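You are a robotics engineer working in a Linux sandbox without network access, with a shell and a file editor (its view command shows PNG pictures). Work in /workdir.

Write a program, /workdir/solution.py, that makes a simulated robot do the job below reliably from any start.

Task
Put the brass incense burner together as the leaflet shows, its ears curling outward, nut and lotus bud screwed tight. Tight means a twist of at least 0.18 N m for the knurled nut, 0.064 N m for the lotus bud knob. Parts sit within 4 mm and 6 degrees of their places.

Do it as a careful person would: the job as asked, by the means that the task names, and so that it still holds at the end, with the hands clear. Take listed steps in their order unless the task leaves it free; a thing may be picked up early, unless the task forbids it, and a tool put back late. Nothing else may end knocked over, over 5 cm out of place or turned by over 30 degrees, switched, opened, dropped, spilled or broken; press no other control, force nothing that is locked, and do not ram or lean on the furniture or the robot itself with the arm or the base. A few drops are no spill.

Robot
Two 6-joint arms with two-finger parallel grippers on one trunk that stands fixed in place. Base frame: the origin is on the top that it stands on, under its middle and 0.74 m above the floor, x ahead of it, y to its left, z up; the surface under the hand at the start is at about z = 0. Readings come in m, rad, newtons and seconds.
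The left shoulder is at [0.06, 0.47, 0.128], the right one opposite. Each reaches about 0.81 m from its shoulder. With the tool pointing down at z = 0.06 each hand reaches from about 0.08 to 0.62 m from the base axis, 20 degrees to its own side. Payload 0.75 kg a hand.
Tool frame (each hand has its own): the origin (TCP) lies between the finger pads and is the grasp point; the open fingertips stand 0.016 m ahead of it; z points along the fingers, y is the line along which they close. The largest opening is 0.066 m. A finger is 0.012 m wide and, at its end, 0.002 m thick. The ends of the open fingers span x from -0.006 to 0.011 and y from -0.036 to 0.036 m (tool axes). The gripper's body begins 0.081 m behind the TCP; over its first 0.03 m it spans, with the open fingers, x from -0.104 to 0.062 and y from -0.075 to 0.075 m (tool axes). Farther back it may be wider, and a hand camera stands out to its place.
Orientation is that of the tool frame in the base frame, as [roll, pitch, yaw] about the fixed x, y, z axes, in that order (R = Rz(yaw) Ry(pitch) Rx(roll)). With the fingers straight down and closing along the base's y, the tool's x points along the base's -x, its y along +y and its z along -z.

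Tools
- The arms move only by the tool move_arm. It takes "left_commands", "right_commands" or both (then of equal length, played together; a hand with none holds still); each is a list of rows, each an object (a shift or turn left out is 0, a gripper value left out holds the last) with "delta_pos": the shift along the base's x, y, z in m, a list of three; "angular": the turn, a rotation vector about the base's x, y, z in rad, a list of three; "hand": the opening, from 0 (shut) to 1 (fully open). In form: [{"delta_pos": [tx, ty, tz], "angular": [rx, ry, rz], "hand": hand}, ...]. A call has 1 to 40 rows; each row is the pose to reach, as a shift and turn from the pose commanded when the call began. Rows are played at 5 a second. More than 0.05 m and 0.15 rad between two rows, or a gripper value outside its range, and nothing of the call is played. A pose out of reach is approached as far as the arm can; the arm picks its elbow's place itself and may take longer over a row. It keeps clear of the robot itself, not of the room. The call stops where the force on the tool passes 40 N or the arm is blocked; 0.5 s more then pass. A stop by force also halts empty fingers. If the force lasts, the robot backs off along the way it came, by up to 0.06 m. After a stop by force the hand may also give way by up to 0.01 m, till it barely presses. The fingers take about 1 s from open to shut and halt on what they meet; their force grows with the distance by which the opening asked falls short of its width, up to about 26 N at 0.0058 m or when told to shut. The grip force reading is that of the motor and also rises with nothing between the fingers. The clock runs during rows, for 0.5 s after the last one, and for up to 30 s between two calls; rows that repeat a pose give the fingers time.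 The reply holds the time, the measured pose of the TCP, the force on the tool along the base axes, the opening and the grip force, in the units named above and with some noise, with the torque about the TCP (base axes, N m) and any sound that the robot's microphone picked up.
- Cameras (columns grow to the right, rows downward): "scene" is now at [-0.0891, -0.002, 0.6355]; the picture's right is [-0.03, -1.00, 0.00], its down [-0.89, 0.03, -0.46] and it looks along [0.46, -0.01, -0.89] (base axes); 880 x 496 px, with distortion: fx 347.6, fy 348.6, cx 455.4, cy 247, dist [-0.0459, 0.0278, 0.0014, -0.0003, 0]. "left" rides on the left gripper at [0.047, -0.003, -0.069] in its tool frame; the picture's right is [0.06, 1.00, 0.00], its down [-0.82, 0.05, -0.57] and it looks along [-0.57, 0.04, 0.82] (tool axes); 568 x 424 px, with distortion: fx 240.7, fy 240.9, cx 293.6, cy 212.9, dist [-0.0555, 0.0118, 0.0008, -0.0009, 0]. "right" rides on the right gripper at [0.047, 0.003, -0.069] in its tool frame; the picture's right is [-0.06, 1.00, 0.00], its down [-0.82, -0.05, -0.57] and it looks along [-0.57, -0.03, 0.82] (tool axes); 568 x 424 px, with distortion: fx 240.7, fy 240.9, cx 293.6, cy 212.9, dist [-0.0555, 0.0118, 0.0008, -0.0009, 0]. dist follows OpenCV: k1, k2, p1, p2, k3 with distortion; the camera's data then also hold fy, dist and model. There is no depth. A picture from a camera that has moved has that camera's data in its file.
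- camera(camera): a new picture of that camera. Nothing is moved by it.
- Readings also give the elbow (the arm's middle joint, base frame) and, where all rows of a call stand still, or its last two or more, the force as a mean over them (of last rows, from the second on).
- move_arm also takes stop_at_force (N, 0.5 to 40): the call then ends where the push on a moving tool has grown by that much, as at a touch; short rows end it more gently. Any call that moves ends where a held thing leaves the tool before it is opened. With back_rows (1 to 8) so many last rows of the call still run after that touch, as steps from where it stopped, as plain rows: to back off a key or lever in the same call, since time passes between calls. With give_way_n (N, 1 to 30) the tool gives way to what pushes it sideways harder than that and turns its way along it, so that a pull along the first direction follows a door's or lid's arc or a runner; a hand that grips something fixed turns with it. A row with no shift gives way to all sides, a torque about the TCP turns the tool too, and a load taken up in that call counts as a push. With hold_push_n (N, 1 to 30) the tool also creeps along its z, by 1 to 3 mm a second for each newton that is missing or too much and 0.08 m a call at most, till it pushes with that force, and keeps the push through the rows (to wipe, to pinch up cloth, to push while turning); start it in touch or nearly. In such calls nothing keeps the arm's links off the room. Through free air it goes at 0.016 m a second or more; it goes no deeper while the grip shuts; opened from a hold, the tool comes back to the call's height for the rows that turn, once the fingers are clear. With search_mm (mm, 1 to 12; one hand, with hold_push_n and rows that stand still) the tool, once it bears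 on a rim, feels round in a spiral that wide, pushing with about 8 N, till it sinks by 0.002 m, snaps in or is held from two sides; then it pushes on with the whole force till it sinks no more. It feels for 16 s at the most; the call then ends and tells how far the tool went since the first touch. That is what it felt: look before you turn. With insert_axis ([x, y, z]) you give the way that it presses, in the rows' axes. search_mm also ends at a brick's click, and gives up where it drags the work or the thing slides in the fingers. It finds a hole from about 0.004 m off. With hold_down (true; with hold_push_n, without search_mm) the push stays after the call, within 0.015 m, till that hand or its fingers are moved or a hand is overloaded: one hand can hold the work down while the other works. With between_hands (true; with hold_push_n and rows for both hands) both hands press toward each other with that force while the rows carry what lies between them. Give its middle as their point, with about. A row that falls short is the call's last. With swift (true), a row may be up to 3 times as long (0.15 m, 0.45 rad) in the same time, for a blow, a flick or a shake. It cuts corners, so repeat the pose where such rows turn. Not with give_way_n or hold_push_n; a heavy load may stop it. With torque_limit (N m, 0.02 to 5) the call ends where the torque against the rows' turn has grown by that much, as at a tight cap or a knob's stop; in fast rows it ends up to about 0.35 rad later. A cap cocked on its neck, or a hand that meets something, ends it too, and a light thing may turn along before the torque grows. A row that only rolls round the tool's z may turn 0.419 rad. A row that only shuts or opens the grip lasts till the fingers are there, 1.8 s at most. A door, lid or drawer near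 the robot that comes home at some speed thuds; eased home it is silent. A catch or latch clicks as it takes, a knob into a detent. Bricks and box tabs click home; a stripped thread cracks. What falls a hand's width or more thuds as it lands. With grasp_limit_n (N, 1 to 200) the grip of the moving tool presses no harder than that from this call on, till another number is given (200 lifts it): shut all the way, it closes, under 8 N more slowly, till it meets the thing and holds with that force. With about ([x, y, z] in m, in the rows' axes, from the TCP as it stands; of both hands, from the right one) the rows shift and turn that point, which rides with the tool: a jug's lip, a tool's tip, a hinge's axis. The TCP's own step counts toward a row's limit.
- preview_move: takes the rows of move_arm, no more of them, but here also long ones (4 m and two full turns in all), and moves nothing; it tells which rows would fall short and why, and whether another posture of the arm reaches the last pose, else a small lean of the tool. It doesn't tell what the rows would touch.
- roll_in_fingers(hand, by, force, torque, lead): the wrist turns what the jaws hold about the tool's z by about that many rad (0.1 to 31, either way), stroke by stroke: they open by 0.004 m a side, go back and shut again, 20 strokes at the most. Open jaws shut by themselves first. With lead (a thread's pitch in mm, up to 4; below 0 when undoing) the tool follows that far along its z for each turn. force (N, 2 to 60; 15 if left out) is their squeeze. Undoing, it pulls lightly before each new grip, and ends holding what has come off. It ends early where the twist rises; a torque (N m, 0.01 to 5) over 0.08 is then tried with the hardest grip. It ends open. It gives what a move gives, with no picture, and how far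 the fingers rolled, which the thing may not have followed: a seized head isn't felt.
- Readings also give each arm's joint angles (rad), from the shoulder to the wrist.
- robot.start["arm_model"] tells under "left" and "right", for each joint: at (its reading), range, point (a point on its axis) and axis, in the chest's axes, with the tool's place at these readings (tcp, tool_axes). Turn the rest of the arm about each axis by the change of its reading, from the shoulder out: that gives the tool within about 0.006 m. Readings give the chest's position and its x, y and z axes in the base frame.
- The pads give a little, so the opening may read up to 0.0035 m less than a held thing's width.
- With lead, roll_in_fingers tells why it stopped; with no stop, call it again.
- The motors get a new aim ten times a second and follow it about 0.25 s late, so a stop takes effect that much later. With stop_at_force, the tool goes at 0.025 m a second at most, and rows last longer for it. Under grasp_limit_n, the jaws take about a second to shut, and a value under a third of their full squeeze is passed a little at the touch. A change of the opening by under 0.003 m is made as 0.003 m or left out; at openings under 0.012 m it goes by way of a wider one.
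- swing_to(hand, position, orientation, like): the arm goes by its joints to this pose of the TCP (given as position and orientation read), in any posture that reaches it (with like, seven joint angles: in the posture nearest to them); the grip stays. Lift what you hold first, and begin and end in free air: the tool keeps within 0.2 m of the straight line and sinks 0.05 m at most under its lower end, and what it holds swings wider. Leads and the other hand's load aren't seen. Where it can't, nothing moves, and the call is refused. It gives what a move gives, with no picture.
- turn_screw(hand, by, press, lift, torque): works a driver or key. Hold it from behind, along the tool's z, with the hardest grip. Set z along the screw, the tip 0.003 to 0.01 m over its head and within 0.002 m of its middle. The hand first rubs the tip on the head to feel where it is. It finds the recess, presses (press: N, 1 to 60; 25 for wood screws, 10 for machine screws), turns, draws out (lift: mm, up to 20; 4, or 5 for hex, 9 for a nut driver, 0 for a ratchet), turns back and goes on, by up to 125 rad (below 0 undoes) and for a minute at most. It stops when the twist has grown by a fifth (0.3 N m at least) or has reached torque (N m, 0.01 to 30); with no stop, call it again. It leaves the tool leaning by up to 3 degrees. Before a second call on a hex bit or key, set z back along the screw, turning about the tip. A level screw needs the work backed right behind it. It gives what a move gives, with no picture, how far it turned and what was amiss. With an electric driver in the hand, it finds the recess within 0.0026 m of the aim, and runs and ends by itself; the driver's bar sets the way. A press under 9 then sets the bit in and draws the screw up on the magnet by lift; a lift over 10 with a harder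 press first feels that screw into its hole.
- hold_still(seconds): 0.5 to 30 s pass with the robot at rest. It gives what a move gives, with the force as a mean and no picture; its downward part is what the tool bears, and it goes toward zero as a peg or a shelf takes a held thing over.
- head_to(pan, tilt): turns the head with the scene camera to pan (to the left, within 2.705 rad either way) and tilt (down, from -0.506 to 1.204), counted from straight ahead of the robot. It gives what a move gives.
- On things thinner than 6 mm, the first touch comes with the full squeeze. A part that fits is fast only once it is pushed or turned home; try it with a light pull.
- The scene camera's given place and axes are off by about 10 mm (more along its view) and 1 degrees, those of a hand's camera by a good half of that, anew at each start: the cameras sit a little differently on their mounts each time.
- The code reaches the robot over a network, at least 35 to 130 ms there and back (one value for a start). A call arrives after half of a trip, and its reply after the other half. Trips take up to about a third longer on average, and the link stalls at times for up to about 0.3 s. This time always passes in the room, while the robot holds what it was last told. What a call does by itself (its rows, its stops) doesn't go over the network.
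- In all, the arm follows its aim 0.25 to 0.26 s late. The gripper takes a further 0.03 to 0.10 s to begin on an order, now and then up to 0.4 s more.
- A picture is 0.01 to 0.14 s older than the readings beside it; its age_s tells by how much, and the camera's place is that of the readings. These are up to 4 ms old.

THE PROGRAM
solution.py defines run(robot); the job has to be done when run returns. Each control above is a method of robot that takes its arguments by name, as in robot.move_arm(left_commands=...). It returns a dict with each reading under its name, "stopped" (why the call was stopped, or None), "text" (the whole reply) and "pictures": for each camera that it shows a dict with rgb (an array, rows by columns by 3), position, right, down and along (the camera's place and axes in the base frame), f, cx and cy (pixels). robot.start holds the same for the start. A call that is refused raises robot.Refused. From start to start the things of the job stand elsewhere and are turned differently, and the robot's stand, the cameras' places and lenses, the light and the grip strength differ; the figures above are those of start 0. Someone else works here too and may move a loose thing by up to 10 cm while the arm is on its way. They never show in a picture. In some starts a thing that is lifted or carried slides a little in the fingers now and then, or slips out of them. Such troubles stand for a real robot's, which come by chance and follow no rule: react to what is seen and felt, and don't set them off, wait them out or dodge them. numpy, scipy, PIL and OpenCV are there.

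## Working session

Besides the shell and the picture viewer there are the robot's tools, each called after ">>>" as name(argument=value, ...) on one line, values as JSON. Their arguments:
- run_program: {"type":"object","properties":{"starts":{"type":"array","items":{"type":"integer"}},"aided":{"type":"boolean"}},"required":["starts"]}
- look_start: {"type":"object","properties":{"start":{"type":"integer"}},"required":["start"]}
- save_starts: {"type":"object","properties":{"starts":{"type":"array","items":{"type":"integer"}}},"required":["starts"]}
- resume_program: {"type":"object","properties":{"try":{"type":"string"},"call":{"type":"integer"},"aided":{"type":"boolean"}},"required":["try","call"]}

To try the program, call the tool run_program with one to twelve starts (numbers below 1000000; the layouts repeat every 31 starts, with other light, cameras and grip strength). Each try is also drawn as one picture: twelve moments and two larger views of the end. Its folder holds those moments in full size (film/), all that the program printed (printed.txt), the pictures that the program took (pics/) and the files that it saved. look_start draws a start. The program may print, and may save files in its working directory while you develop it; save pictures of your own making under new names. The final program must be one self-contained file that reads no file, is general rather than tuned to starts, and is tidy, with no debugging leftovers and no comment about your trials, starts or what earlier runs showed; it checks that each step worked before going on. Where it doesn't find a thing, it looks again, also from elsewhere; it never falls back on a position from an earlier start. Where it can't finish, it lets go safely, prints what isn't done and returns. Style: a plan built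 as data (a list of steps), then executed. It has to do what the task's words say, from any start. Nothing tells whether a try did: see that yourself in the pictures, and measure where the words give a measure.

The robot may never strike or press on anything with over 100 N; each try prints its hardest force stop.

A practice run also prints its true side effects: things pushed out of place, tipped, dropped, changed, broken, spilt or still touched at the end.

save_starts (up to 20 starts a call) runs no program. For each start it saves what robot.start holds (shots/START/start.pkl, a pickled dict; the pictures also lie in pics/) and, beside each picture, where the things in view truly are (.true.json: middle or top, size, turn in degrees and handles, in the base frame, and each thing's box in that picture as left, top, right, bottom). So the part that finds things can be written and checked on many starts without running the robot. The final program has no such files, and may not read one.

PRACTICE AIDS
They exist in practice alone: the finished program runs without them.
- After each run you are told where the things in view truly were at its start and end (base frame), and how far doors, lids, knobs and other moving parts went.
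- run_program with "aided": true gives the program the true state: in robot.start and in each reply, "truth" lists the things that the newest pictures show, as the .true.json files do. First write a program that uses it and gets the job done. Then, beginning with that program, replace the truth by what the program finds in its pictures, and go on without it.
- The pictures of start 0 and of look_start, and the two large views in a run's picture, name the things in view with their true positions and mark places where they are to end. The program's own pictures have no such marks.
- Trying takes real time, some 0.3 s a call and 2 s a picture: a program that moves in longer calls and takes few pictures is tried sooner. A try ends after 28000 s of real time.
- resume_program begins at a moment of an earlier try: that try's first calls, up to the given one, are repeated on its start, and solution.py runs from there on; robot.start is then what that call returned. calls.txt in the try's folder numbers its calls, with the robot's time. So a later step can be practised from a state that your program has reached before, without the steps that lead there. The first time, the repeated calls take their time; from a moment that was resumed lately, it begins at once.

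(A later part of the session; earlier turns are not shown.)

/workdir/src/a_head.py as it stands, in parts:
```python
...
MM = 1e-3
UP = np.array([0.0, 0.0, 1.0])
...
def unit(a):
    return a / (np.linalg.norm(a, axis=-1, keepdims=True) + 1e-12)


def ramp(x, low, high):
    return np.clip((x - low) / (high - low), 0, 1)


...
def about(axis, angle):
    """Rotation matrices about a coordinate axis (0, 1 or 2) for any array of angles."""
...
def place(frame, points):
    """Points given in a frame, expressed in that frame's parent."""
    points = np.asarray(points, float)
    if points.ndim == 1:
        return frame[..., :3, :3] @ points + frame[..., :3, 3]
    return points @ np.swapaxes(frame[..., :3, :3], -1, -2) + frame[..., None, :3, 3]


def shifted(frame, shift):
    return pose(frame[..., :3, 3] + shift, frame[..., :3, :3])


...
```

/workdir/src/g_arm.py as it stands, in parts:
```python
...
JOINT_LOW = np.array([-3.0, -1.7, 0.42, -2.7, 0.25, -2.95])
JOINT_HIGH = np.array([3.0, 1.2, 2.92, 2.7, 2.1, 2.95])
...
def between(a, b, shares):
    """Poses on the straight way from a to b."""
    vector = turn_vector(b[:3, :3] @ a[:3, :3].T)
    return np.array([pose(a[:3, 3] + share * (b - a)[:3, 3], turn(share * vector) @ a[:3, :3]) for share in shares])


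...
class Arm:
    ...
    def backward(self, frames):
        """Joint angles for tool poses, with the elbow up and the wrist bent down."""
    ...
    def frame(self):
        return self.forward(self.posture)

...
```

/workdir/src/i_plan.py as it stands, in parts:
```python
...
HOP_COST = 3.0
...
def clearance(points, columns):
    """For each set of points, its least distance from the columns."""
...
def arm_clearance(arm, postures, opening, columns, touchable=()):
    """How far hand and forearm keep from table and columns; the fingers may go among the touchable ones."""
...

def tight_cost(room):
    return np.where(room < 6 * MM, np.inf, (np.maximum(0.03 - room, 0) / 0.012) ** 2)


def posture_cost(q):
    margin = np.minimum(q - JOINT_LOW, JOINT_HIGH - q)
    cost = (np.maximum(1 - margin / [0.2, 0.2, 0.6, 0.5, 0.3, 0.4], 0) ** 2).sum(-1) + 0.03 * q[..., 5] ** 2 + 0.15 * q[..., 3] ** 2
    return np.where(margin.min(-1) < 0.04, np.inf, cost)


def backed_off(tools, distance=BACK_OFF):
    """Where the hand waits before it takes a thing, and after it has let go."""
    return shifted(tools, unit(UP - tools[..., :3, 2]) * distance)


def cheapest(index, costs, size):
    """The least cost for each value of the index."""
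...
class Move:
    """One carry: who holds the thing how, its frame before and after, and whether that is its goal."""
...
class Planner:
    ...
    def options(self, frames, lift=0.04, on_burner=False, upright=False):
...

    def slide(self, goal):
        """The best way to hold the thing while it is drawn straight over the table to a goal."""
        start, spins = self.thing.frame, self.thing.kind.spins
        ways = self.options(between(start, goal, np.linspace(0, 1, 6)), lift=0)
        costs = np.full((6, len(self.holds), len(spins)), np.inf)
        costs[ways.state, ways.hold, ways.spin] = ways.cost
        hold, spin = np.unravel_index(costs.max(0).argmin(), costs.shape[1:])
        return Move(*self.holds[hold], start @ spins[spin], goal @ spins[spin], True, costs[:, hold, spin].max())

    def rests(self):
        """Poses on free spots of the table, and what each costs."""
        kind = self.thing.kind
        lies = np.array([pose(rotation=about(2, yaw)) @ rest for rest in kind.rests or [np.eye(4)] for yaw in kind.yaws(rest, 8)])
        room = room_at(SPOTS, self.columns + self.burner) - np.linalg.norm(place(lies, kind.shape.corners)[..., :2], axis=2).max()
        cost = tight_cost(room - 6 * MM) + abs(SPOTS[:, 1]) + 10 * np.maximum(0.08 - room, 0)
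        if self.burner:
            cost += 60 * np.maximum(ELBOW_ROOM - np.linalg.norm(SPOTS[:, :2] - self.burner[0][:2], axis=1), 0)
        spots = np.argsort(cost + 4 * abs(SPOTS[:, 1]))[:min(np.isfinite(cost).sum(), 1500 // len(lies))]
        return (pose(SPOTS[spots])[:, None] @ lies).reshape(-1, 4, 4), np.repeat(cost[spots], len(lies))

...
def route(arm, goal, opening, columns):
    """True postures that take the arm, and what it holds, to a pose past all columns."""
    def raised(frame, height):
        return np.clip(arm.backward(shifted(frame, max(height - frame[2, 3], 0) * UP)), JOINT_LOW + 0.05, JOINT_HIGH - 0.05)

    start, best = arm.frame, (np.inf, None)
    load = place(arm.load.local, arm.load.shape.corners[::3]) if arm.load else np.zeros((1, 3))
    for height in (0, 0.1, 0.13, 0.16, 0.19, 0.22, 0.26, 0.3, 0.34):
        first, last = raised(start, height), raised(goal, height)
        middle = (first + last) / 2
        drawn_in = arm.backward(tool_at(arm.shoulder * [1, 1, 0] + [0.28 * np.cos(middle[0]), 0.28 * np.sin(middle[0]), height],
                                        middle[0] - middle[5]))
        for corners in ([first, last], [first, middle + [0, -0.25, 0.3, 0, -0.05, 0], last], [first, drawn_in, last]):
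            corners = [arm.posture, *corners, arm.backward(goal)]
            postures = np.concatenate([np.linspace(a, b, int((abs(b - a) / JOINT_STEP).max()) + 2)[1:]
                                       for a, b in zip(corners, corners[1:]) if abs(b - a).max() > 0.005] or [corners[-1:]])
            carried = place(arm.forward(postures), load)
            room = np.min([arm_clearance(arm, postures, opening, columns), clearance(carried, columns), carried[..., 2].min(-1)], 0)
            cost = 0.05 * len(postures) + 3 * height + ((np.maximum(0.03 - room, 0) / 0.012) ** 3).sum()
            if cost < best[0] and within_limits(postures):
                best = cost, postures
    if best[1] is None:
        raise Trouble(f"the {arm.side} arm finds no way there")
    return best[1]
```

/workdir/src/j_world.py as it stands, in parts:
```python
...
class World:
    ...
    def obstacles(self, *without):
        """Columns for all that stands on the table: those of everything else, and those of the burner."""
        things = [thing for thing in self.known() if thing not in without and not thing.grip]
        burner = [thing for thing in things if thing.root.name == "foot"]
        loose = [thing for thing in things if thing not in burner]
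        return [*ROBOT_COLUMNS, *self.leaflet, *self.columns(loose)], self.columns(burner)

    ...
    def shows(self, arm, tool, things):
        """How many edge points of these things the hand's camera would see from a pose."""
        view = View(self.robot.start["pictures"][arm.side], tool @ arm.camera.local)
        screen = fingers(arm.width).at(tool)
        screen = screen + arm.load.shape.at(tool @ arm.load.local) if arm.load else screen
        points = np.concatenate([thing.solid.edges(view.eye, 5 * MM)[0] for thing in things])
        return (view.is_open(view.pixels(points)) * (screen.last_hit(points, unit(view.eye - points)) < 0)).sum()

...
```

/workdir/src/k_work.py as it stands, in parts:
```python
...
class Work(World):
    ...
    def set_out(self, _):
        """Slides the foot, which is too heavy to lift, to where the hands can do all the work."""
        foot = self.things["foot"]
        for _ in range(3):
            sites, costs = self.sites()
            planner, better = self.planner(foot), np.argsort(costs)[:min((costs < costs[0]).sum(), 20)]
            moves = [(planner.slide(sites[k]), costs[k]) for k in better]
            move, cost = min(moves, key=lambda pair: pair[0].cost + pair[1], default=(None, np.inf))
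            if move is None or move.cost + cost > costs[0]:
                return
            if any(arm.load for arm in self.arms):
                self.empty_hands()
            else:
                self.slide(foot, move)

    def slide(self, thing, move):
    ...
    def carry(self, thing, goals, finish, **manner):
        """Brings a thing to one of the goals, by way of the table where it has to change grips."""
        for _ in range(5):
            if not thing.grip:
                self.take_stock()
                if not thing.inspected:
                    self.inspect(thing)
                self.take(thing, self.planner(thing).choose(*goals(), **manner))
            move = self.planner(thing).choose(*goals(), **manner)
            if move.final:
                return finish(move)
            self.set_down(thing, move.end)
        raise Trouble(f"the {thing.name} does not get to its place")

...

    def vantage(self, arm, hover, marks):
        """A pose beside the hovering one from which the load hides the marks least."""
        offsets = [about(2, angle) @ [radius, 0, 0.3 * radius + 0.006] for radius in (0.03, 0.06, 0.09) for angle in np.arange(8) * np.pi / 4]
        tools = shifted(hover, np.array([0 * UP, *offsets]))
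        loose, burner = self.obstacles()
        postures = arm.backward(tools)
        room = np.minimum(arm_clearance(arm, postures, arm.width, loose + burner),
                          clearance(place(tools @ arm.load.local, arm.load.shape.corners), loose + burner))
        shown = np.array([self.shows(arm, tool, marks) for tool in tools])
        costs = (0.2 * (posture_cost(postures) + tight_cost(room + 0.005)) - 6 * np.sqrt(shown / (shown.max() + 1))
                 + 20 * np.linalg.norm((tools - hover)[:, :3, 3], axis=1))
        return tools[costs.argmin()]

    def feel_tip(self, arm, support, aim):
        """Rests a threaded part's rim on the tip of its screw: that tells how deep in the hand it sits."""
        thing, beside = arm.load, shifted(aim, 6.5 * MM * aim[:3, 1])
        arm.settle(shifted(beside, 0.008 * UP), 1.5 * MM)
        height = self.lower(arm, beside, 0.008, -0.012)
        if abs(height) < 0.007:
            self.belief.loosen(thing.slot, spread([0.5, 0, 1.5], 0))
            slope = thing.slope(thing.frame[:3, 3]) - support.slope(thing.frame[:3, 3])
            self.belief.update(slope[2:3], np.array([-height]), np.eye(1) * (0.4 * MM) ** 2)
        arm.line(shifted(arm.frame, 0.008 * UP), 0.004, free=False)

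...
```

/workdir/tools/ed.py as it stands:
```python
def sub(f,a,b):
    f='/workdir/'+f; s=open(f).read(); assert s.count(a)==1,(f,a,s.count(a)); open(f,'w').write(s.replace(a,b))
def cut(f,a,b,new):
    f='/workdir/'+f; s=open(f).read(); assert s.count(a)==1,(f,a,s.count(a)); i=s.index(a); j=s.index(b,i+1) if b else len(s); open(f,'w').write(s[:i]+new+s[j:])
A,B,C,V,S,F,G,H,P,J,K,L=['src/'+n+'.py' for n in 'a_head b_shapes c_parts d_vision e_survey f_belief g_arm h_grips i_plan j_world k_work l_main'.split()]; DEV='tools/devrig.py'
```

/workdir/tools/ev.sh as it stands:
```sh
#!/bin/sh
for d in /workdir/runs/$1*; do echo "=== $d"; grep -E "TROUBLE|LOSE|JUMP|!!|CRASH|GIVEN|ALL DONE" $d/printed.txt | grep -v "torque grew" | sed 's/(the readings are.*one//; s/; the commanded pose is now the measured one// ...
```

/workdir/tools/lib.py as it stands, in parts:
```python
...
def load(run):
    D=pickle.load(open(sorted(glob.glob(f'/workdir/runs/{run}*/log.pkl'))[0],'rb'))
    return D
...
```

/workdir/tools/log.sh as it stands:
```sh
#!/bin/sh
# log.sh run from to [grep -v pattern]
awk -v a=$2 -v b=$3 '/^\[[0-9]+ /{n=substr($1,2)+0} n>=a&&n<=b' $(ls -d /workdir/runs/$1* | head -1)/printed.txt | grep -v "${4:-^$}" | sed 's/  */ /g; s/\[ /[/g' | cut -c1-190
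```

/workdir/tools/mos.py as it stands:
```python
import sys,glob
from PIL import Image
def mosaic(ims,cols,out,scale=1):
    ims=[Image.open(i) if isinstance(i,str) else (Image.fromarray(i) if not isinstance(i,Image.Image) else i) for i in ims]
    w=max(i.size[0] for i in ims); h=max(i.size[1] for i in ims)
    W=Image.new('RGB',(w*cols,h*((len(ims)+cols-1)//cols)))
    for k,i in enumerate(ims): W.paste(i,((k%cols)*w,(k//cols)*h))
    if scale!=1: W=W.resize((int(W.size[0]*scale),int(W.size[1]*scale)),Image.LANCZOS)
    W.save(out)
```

```bash
cd /workdir/tools; python - <<'EOF'
from ed import *
# 1 slide
cut(P,'    def slide(self, goal):','    def rests(self):','''    def slide(self, goal):
        """The best way to draw the thing straight over the table to a goal, or as far toward it as one grip goes.
        It has to be pushed by the flat of a pad, or it would slip out sideways."""
        start, spins, shares = self.thing.frame, self.thing.kind.spins, np.linspace(0, 1, 9)
        frames, shift = between(start, goal, shares), (goal - start)[:3, 3]
        ways = self.options(frames, lift=0)
        costs = np.full((len(shares), len(self.holds), len(spins)), np.inf)
        costs[ways.state, ways.hold, ways.spin] = ways.cost + 30 * (ways.frame[:, :3, 0] @ unit(shift)) ** 2
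        left = np.where(shares < 1, HOP_COST + 40 * (1 - shares) * np.linalg.norm(shift), 0)
        costs = np.maximum.accumulate(costs)[3:] + left[3:, None, None]
        stop, hold, spin = np.unravel_index(costs.argmin(), costs.shape)
        return Move(*self.holds[hold], start @ spins[spin], frames[3 + stop] @ spins[spin], True, costs.min())

''')
sub(K,'''        for _ in range(3):
            sites, costs''','''        for _ in range(5):
            sites, costs''')
# 2 elbow
cut(P,'def tight_cost(room):','def backed_off(','''def tight_cost(room):
    return np.where(room < 3 * MM, np.inf, (np.maximum(0.03 - room, 0) / 0.012) ** 2 + 20 * ramp(room, 7 * MM, 4 * MM))


def stretch_cost(q):
    """A nearly straight arm reads its own friction as a great force, and stops for it."""
    return (np.maximum(0.95 - q[..., 2], 0) / 0.12) ** 2


def posture_cost(q):
    margin = np.minimum(q - JOINT_LOW, JOINT_HIGH - q)
    cost = (np.maximum(1 - margin / [0.2, 0.2, 0.6, 0.5, 0.3, 0.4], 0) ** 2).sum(-1) + 0.03 * q[..., 5] ** 2 + 0.15 * q[..., 3] ** 2
    return np.where(margin.min(-1) < -0.02, np.inf, cost + stretch_cost(q) + 20 * ramp(margin.min(-1), 0.06, 0.02))


''')
sub(P,'''            cost = 0.05 * len(postures) + 3 * height + ((np.maximum(0.03 - room, 0) / 0.012) ** 3).sum()''',
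'''            cost = 3 * height + (0.05 + (np.maximum(0.03 - room, 0) / 0.012) ** 3 + 0.2 * stretch_cost(postures)).sum()''')
cut(K,'    def vantage(self, arm, hover, marks):','    def feel_tip','''    def vantage(self, arm, hover, marks):
        """A pose beside the hovering one from which the load hides the marks least, and the way back is free."""
        offsets = np.array([0 * UP] + [about(2, angle) @ [radius, 0, rise] for radius in (0.03, 0.06, 0.09)
                                       for rise in (0, 0.015, 0.03) for angle in np.arange(8) * np.pi / 4])
        tools = shifted(hover, np.array([offsets * [share, share, 1] for share in (1, 0.5, 0)]))
        loose, burner = self.obstacles()
        postures = arm.backward(tools)
        room = np.minimum(arm_clearance(arm, postures, arm.width, loose + burner),
                          clearance(place(tools @ arm.load.local, arm.load.shape.corners), loose + burner))
        shown = np.array([self.shows(arm, tool, marks) for tool in tools[0]])
        costs = (0.3 * (posture_cost(postures) + tight_cost(room + 0.005)).max(0) - 6 * np.sqrt(shown / (shown.max() + 1))
                 + 20 * np.linalg.norm(offsets, axis=1))
        return tools[0, costs.argmin()]

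''')
EOF
cat ../src/b_shapes.py | sed -n 1,137p; cat lib.py | head -40
```

```text
# ---------------------------------------------------------------- shapes

class Lathe:
    """A turned solid: a closed outline of (radius, height) in mm, and which of its corners show as creases."""

    def __init__(self, outline, creases=()):
        self.outline = np.array(outline, float) * MM
        self.creases = creases
        ring = about(2, np.arange(24) * np.pi / 12)[:, :, 0]
        rings = np.array([ring * r + UP * z for r, z in self.outline])
        self.corners = rings.reshape(-1, 3)
        self.hulls = np.concatenate([rings[:-1], rings[1:]], 1)

    def edges(self, eye, step):
        """Points and tangents of the outlines and creases that face the eye."""
        start, run = self.outline[:-1], np.diff(self.outline, axis=0)
        length = np.linalg.norm(run, axis=1)
        normal = np.c_[run[:, 1], -run[:, 0]] / length[:, None]
        facing = normal[:, 0] * np.hypot(eye[0], eye[1])
        limit = normal[:, 0] * start[:, 0] + normal[:, 1] * (start[:, 1] - eye[2])
        rows = []
        for i, (r, z) in enumerate(start):
            if abs(limit[i]) < facing[i]:
                count = max(round(length[i] / step), 1)
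                along = start[i] + (np.arange(count)[:, None] + 0.5) / count * run[i]
                for angle in np.arccos(limit[i] / facing[i]) * np.array([1, -1]):
                    rows.append(np.c_[along, np.tile([angle, *run[i] / length[i], 0], (count, 1))])
            if r > 0.5 * MM:
                angle = np.linspace(0, 2 * np.pi, max(int(2 * np.pi * r / step), 16), endpoint=False)
                before, after = (facing[j] * np.cos(angle) > limit[j] for j in (i - 1, i))
                angle = angle[(before != after) | (before & (i in self.creases))]
                rows.append(np.outer(angle, [0, 0, 1, 0, 0, 0]) + [r, z, 0, 0, 0, 1])
        r, z, angle, out, up, around = np.concatenate(rows).T
        c, s = np.cos(angle + np.arctan2(eye[1], eye[0])), np.sin(angle + np.arctan2(eye[1], eye[0]))
        return np.c_[r * c, r * s, z], np.c_[out * c - around * s, out * s + around * c, up]

    def last_hit(self, points, rays):
        """How far along each ray the solid is last met; minus infinity for a miss."""
        start, run = self.outline[:-1], np.diff(self.outline, axis=0)
        rise = np.where(abs(run[:, 1]) < 1e-6, 1e-6, run[:, 1])
        height = points[:, 2:] - start[:, 1]
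        radius, growth = start[:, 0] + run[:, 0] / rise * height, run[:, 0] / rise * rays[:, 2:]
        a = (rays[:, :2] ** 2).sum(1)[:, None] - growth ** 2 + 1e-12
        b = (points[:, :2] * rays[:, :2]).sum(1)[:, None] - radius * growth
        gap = b * b - a * ((points[:, :2] ** 2).sum(1)[:, None] - radius ** 2)
        far = (np.multiply.outer([1, -1], np.sqrt(np.maximum(gap, 0))) - b) / a
        share = (height + far * rays[:, 2:]) / rise
        return np.where((gap > 0) & (share >= 0) & (share <= 1), far, -np.inf).max((0, 2))


class Block:
    """A convex solid, given by its corners in mm."""

    def __init__(self, corners):
        self.corners = np.array(corners, float) * MM
        self.hulls = self.corners[None]
        hull = ConvexHull(self.corners)
        self.planes = hull.equations
        self.sides = [(*np.delete(hull.simplices[f], k), f, g) for f in range(len(hull.simplices))
                      for k, g in enumerate(hull.neighbors[f])
                      if f < g and self.planes[f, :3] @ self.planes[g, :3] < 0.9999]

    def edges(self, eye, step):
        facing = self.planes @ np.r_[eye, 1] > 0
        points, tangents = [], []
        for a, b, f, g in self.sides:
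            if facing[f] != facing[g] or facing[f] and self.planes[f, :3] @ self.planes[g, :3] < 0.5:
                run = self.corners[b] - self.corners[a]
                count = max(round(np.linalg.norm(run) / step), 1)
                points.append(self.corners[a] + (np.arange(count)[:, None] + 0.5) / count * run)
                tangents.append(np.tile(unit(run), (count, 1)))
        return np.concatenate(points), np.concatenate(tangents)

    def last_hit(self, points, rays):
        slope = rays @ self.planes[:, :3].T + 1e-12
        far = -(points @ self.planes[:, :3].T + self.planes[:, 3]) / slope
        enter, leave = np.where(slope < 0, far, -np.inf).max(1), np.where(slope > 0, far, np.inf).min(1)
        return np.where(enter < leave, leave, -np.inf)


def slab(outline, thickness, y=0):
    """A convex outline in x and z, drawn out along y."""
    return Block([(x, y + side * thickness / 2, z) for x, z in outline for side in (-1, 1)])


def box(x0, x1, width, z0, z1, y=0):
    return slab([(x0, z0), (x1, z0), (x1, z1), (x0, z1)], width, y)


class Shape:
    """Solids that move together, each with its pose in the shape's frame."""

    def __init__(self, *solids):
        self.solids = [s if isinstance(s, tuple) else (s, np.eye(4)) for s in solids]

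    def __add__(self, other):
        return Shape(*self.solids, *other.solids)

    def at(self, frame):
        return Shape(*[(solid, frame @ own) for solid, own in self.solids])

    @cached_property
    def corners(self):
        return np.concatenate([place(own, solid.corners) for solid, own in self.solids])

    @cached_property
    def middle(self):
        return (self.corners.min(0) + self.corners.max(0)) / 2

    @cached_property
    def hulls(self):
        """Sets of points whose convex hulls together cover the shape."""
        return [hull for solid, own in self.solids for hull in place(own, solid.hulls)]

    def last_hit(self, points, rays):
        far = np.full(len(points), -np.inf)
        for solid, own in self.solids:
            far = np.maximum(far, solid.last_hit((points - own[:3, 3]) @ own[:3, :3], rays @ own[:3, :3]))
        return far

    def edges(self, eye, step, others=None):
        """The edges seen from the eye: points, tangents, and whether only the room lies beyond each."""
        points, tangents = [], []
        for solid, own in self.solids:
            p, t = solid.edges(place(inverse(own), eye), step)
            points.append(place(own, p))
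            tangents.append(t @ own[:3, :3].T)
        points, tangents = np.concatenate(points), np.concatenate(tangents)
        everything = self + others if others else self
        seen = everything.last_hit(points, unit(eye - points)) < 1.5 * MM
        points, tangents = points[seen], tangents[seen]
        rays = unit(eye - points)
        aside = unit(np.cross(rays, tangents)) * 1.2 * MM
        left, right = (np.isfinite(everything.last_hit(points + side * aside, rays)) for side in (1, -1))
        return points, np.where((left & ~right)[:, None], -tangents, tangents), left != right

import glob,pickle,sys,json,time
sys.path.insert(0,'/workdir/tools')
for f in sorted(glob.glob('/workdir/src/[a-y]_*.py')): exec(compile(open(f).read(),f,'exec'))
from mos import mosaic
from scipy.spatial.transform import Rotation as Rot
np.set_printoptions(precision=2,suppress=True,linewidth=200)
def tcp_of(r,h): return pose(r[h+'_position'],Rot.from_euler('xyz',r[h+'_orientation']).as_matrix())
def true_pose(o):
    n=o['name'].split()[-1]; c=np.array(o['centre']); H=o['size'][2]; R=about(2,np.radians(o['yaw']))
    if o['tilt']>80 and n in('nut','knob'): R=R@about(1,-np.pi/2)
    return pose(c-R[:,2]*H/2,R)
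def draw(v,uvs,zoom=3,pad=14,box=None,text=None,flip=True,gamma=.8):
    A=np.concatenate(uvs)
    x0,y0=np.clip(A.min(0)-pad,0,v.size-20).astype(int); x1,y1=np.clip(A.max(0)+pad,[x0+20,y0+20],v.size).astype(int)
    if box: x0,y0,x1,y1=box
    if zoom>20: zoom=zoom/max(x1-x0,y1-y0)
    im=cv2.resize((255*(v.rgb[y0:y1,x0:x1]/255.)**gamma).astype(np.uint8),None,fx=zoom,fy=zoom,interpolation=cv2.INTER_CUBIC)
    for uv,col in zip(uvs,[(0,255,255),(255,0,255),(255,255,255),(255,0,0),(0,0,255)]*9):
        for u in uv:
            if abs(u).max()<3000: cv2.circle(im,tuple((((u-[x0,y0]+.5)*zoom-.5)*16).round().astype(int).tolist()),16,col,-1,cv2.LINE_AA,4)
    if flip: im=im[::-1,::-1].copy()
    if text: cv2.putText(im,text,(2,12),0,.42,(255,255,255))
    return im
def dots(f):
    X,T,o=f.edges(f.frame); uv=f.view.pixels(place(f.frame,X)); k=f.view.is_open(uv)>0
    return [uv[o&k],uv[~o&k]] if k.any() else [uv]
def finger_hulls(w):
    P=np.array([(8.7,-.3,16.5),(-.8,-.85,15.2),(-17,3.55,-30),(17,18,-25),(22,28,-50),(-25,6,-55),(-25,30,-55)])*MM+[0,w/2,0]
    return [P*[1,s,1] for s in(1,-1)]
def load(run):
    D=pickle.load(open(sorted(glob.glob(f'/workdir/runs/{run}*/log.pkl'))[0],'rb'))
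    return D
def pic_of(r,c=None):
    p=r['pictures'][c or list(r['pictures'])[0]]
    return p if p.get('rgb') is not None else dict(p,rgb=cv2.imdecode(p['png'],1)[...,::-1].copy())
def scatter(x,y,c=None,title='',size=(250,230)):
    im=np.full((size[1],size[0],3),255,np.uint8); x,y=np.asarray(x,float),np.asarray(y,float)
    c=np.zeros(len(x)) if c is None else np.asarray(c,float); col=cv2.applyColorMap((255*(c-c.min())/(np.ptp(c)+1e-9)).astype(np.uint8),cv2.COLORMAP_JET)[:,0]
    f=lambda v,V,n:int(8+(n-30)*(v-V.min())/(np.ptp(V)+1e-9))
    cv2.line(im,(f(0,x,size[0]),0),(f(0,x,size[0]),999),(200,200,200)); cv2.line(im,(0,size[1]-f(0,y,size[1])),(999,size[1]-f(0,y,size[1])),(200,200,200))
```

```bash
cd /workdir; grep -l -E "slipped out|leaves|left the" runs/*/printed.txt; grep -h -E "!!" runs/*/printed.txt | sed 's/^\[[0-9]* [0-9]*s\] //; s/[0-9.-]\+/N/g' | cut -c1-170 | sort | uniq -c | sort -rn | head -20; sh tools/ev.sh 024_start14 30
```

```text
runs/008_start0/printed.txt
runs/024_start14/printed.txt
runs/024_start2/printed.txt
runs/024_start8/printed.txt
     68 !! move_arm stopped in row N (right hand): the torque grew by the amount asked; the commanded pose is now the measured one []
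     18 !! move_arm stopped in row N (left hand): the torque grew by the amount asked; the commanded pose is now the measured one []
     15 !! move_arm stopped in row N (right hand): the force on the tool passed its limit at N N (the readings are from after the stop); the commanded pose is now the measured on
      4 !! move_arm stopped in row N (right hand): the held thing left the tool; the commanded pose is now the measured one []
      2 !! move_arm None ['heard: thud']
      1 !! swing_to stopped (right hand): the force on the tool passed its limit at N N (the readings are from after the stop); the commanded pose is now the measured one []
      1 !! roll_in_fingers the force on the tool changed by as much as was asked; the commanded pose is now the measured one ['stopped: the force on the tool changed by as much a
      1 !! move_arm stopped in row N (right hand): the held thing left the tool; the commanded pose is now the measured one ['heard: thud']
      1 !! move_arm stopped in row N (left hand): the held thing left the tool; the commanded pose is now the measured one []
=== /workdir/runs/024_start14
[24 40s] JUMP foot [0.128, 0.046, 0.04] [0.168, -0.001, 0.04] tilt 0
[29 45s] LOSE foot see
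[29 45s] TROUBLE the foot is not where it was ['set_out', 'slide', 'see', 'lose']
[153 246s] TROUBLE the left arm was stopped: out of reach ['take', 'close_on', 'reach_for', 'settle', 'line', 'follow']
[223 351s] !! move_arm stopped in row 15 (right hand): the held thing left the tool ['heard: thud']
[224 351s] TROUBLE the right arm was stopped: stopped in row 15 (right hand): the held thing left the tool ['<lambda>', 'fit_in', 'travel', 'follow']
[228 355s] LOSE nut back_out
[228 355s] TROUBLE the nut is not where it was ['steps', 'perform', 'back_out', 'lose']
[386 589s] !! move_arm stopped in row 1 (right hand): the held thing left the tool []
[387 590s] TROUBLE the right arm was stopped: stopped in row 1 (right hand): the held thing left the tool ['<lambda>', 'fit_in', 'travel', 'follow']
[391 593s] LOSE first ear back_out
[391 593s] TROUBLE the first ear is not where it was ['steps', 'perform', 'back_out', 'lose']
[419 649s] TROUBLE the first ear is not to be seen ['_run_code', '<module>', 'run', 'steps', 'perform', 'find']
[451 708s] TROUBLE the first ear is not to be seen ['_run_code', '<module>', 'run', 'steps', 'perform', 'find']
[483 768s] TROUBLE the first ear is not to be seen ['_run_code', '<module>', 'run', 'steps', 'perform', 'find']
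[515 826s] TROUBLE the first ear is not to be seen ['_run_code', '<module>', 'run', 'steps', 'perform', 'find']
[547 886s] TROUBLE the first ear is not to be seen ['_run_code', '<module>', 'run', 'steps', 'perform', 'find']
[547 886s] TROUBLE the first ear is not to be seen ['_run_module_as_main', '_run_code', '<module>', 'run', 'steps', 'perform']
[547 886s] GIVEN UP
```

```bash
cd /workdir; sh tools/log.sh 024_start14 205 226 "fit \|err" ; sh tools/log.sh 024_start14 372 392 "fit "; ls runs; grep -c . runs/024_start14/printed.txt; grep -h "left the tool" runs/*/printed.txt | grep '!!' | cut -c1-100
```

```text
[209 327s] TAKE nut right pitch 0 cost 0.0 final
[220 344s] gripped width 25.3 off [3. -0.2 2.8]
[222 346s] == mark in nut
[222 346s] FIT IN nut
[223 351s] !! move_arm stopped in row 15 (right hand): the held thing left the tool; the commanded pose is now the measured one ['heard: thud']
[224 351s] TROUBLE the right arm was stopped: stopped in row 15 (right hand): the held thing left the tool; the commanded pose is now the measured one ['<lambda>', 'fit_in', 'travel', 'follo
[224 351s] BACK OUT
[372 571s] TAKE first ear right pitch 0 cost 2.4 final
[374 576s] stand err [7. 1.7 0.1] tilt 0 | first ear err [6.2 1. 0.6] tilt 1
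[376 578s] first ear err [6.2 1. 0.6] tilt 1
[378 579s] first ear err [6.2 1. 0.6] tilt 1
[380 581s] first ear err [6.2 1. 0.6] tilt 1
[381 582s] gripped width 7.1 off [0. -0.1 -0.8]
[385 586s] first ear err [30.9 -17.2 54.1] tilt 124
[385 586s] == mark in first ear
[385 586s] FIT IN first ear
[386 589s] !! move_arm stopped in row 1 (right hand): the held thing left the tool; the commanded pose is now the measured one []
[387 590s] TROUBLE the right arm was stopped: stopped in row 1 (right hand): the held thing left the tool; the commanded pose is now the measured one ['<lambda>', 'fit_in', 'travel', 'follow
[387 590s] BACK OUT
[391 593s] LOSE first ear back_out
[391 593s] TROUBLE the first ear is not where it was ['steps', 'perform', 'back_out', 'lose']
003_start1
004_start0
005_start0
006_start0
007_start0
008_start0
009_start1
009_start7
010_start1
010_start2
010_start9
011_start1
012_start0
013_start0
014_start0
015_start0
016_start0
017_start0
018_start0
019_start0
020_start1
020_start2
020_start3
020_start4
021_start1
021_start2
021_start5
021_start6
021_start7
021_start8
022_start6
023_start6
024_start1
024_start11
024_start14
024_start2
024_start30
024_start5
024_start8
371
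[223 351s] !! move_arm stopped in row 15 (right hand): the held thing left the tool; the commanded p
[386 589s] !! move_arm stopped in row 1 (right hand): the held thing left the tool; the commanded po
[26 45s] !! move_arm stopped in row 7 (left hand): the held thing left the tool; the commanded pose 
[24 44s] !! move_arm stopped in row 17 (right hand): the held thing left the tool; the commanded pos
[54 96s] !! move_arm stopped in row 13 (right hand): the held thing left the tool; the commanded pos
[84 148s] !! move_arm stopped in row 13 (right hand): the held thing left the tool; the commanded po
```

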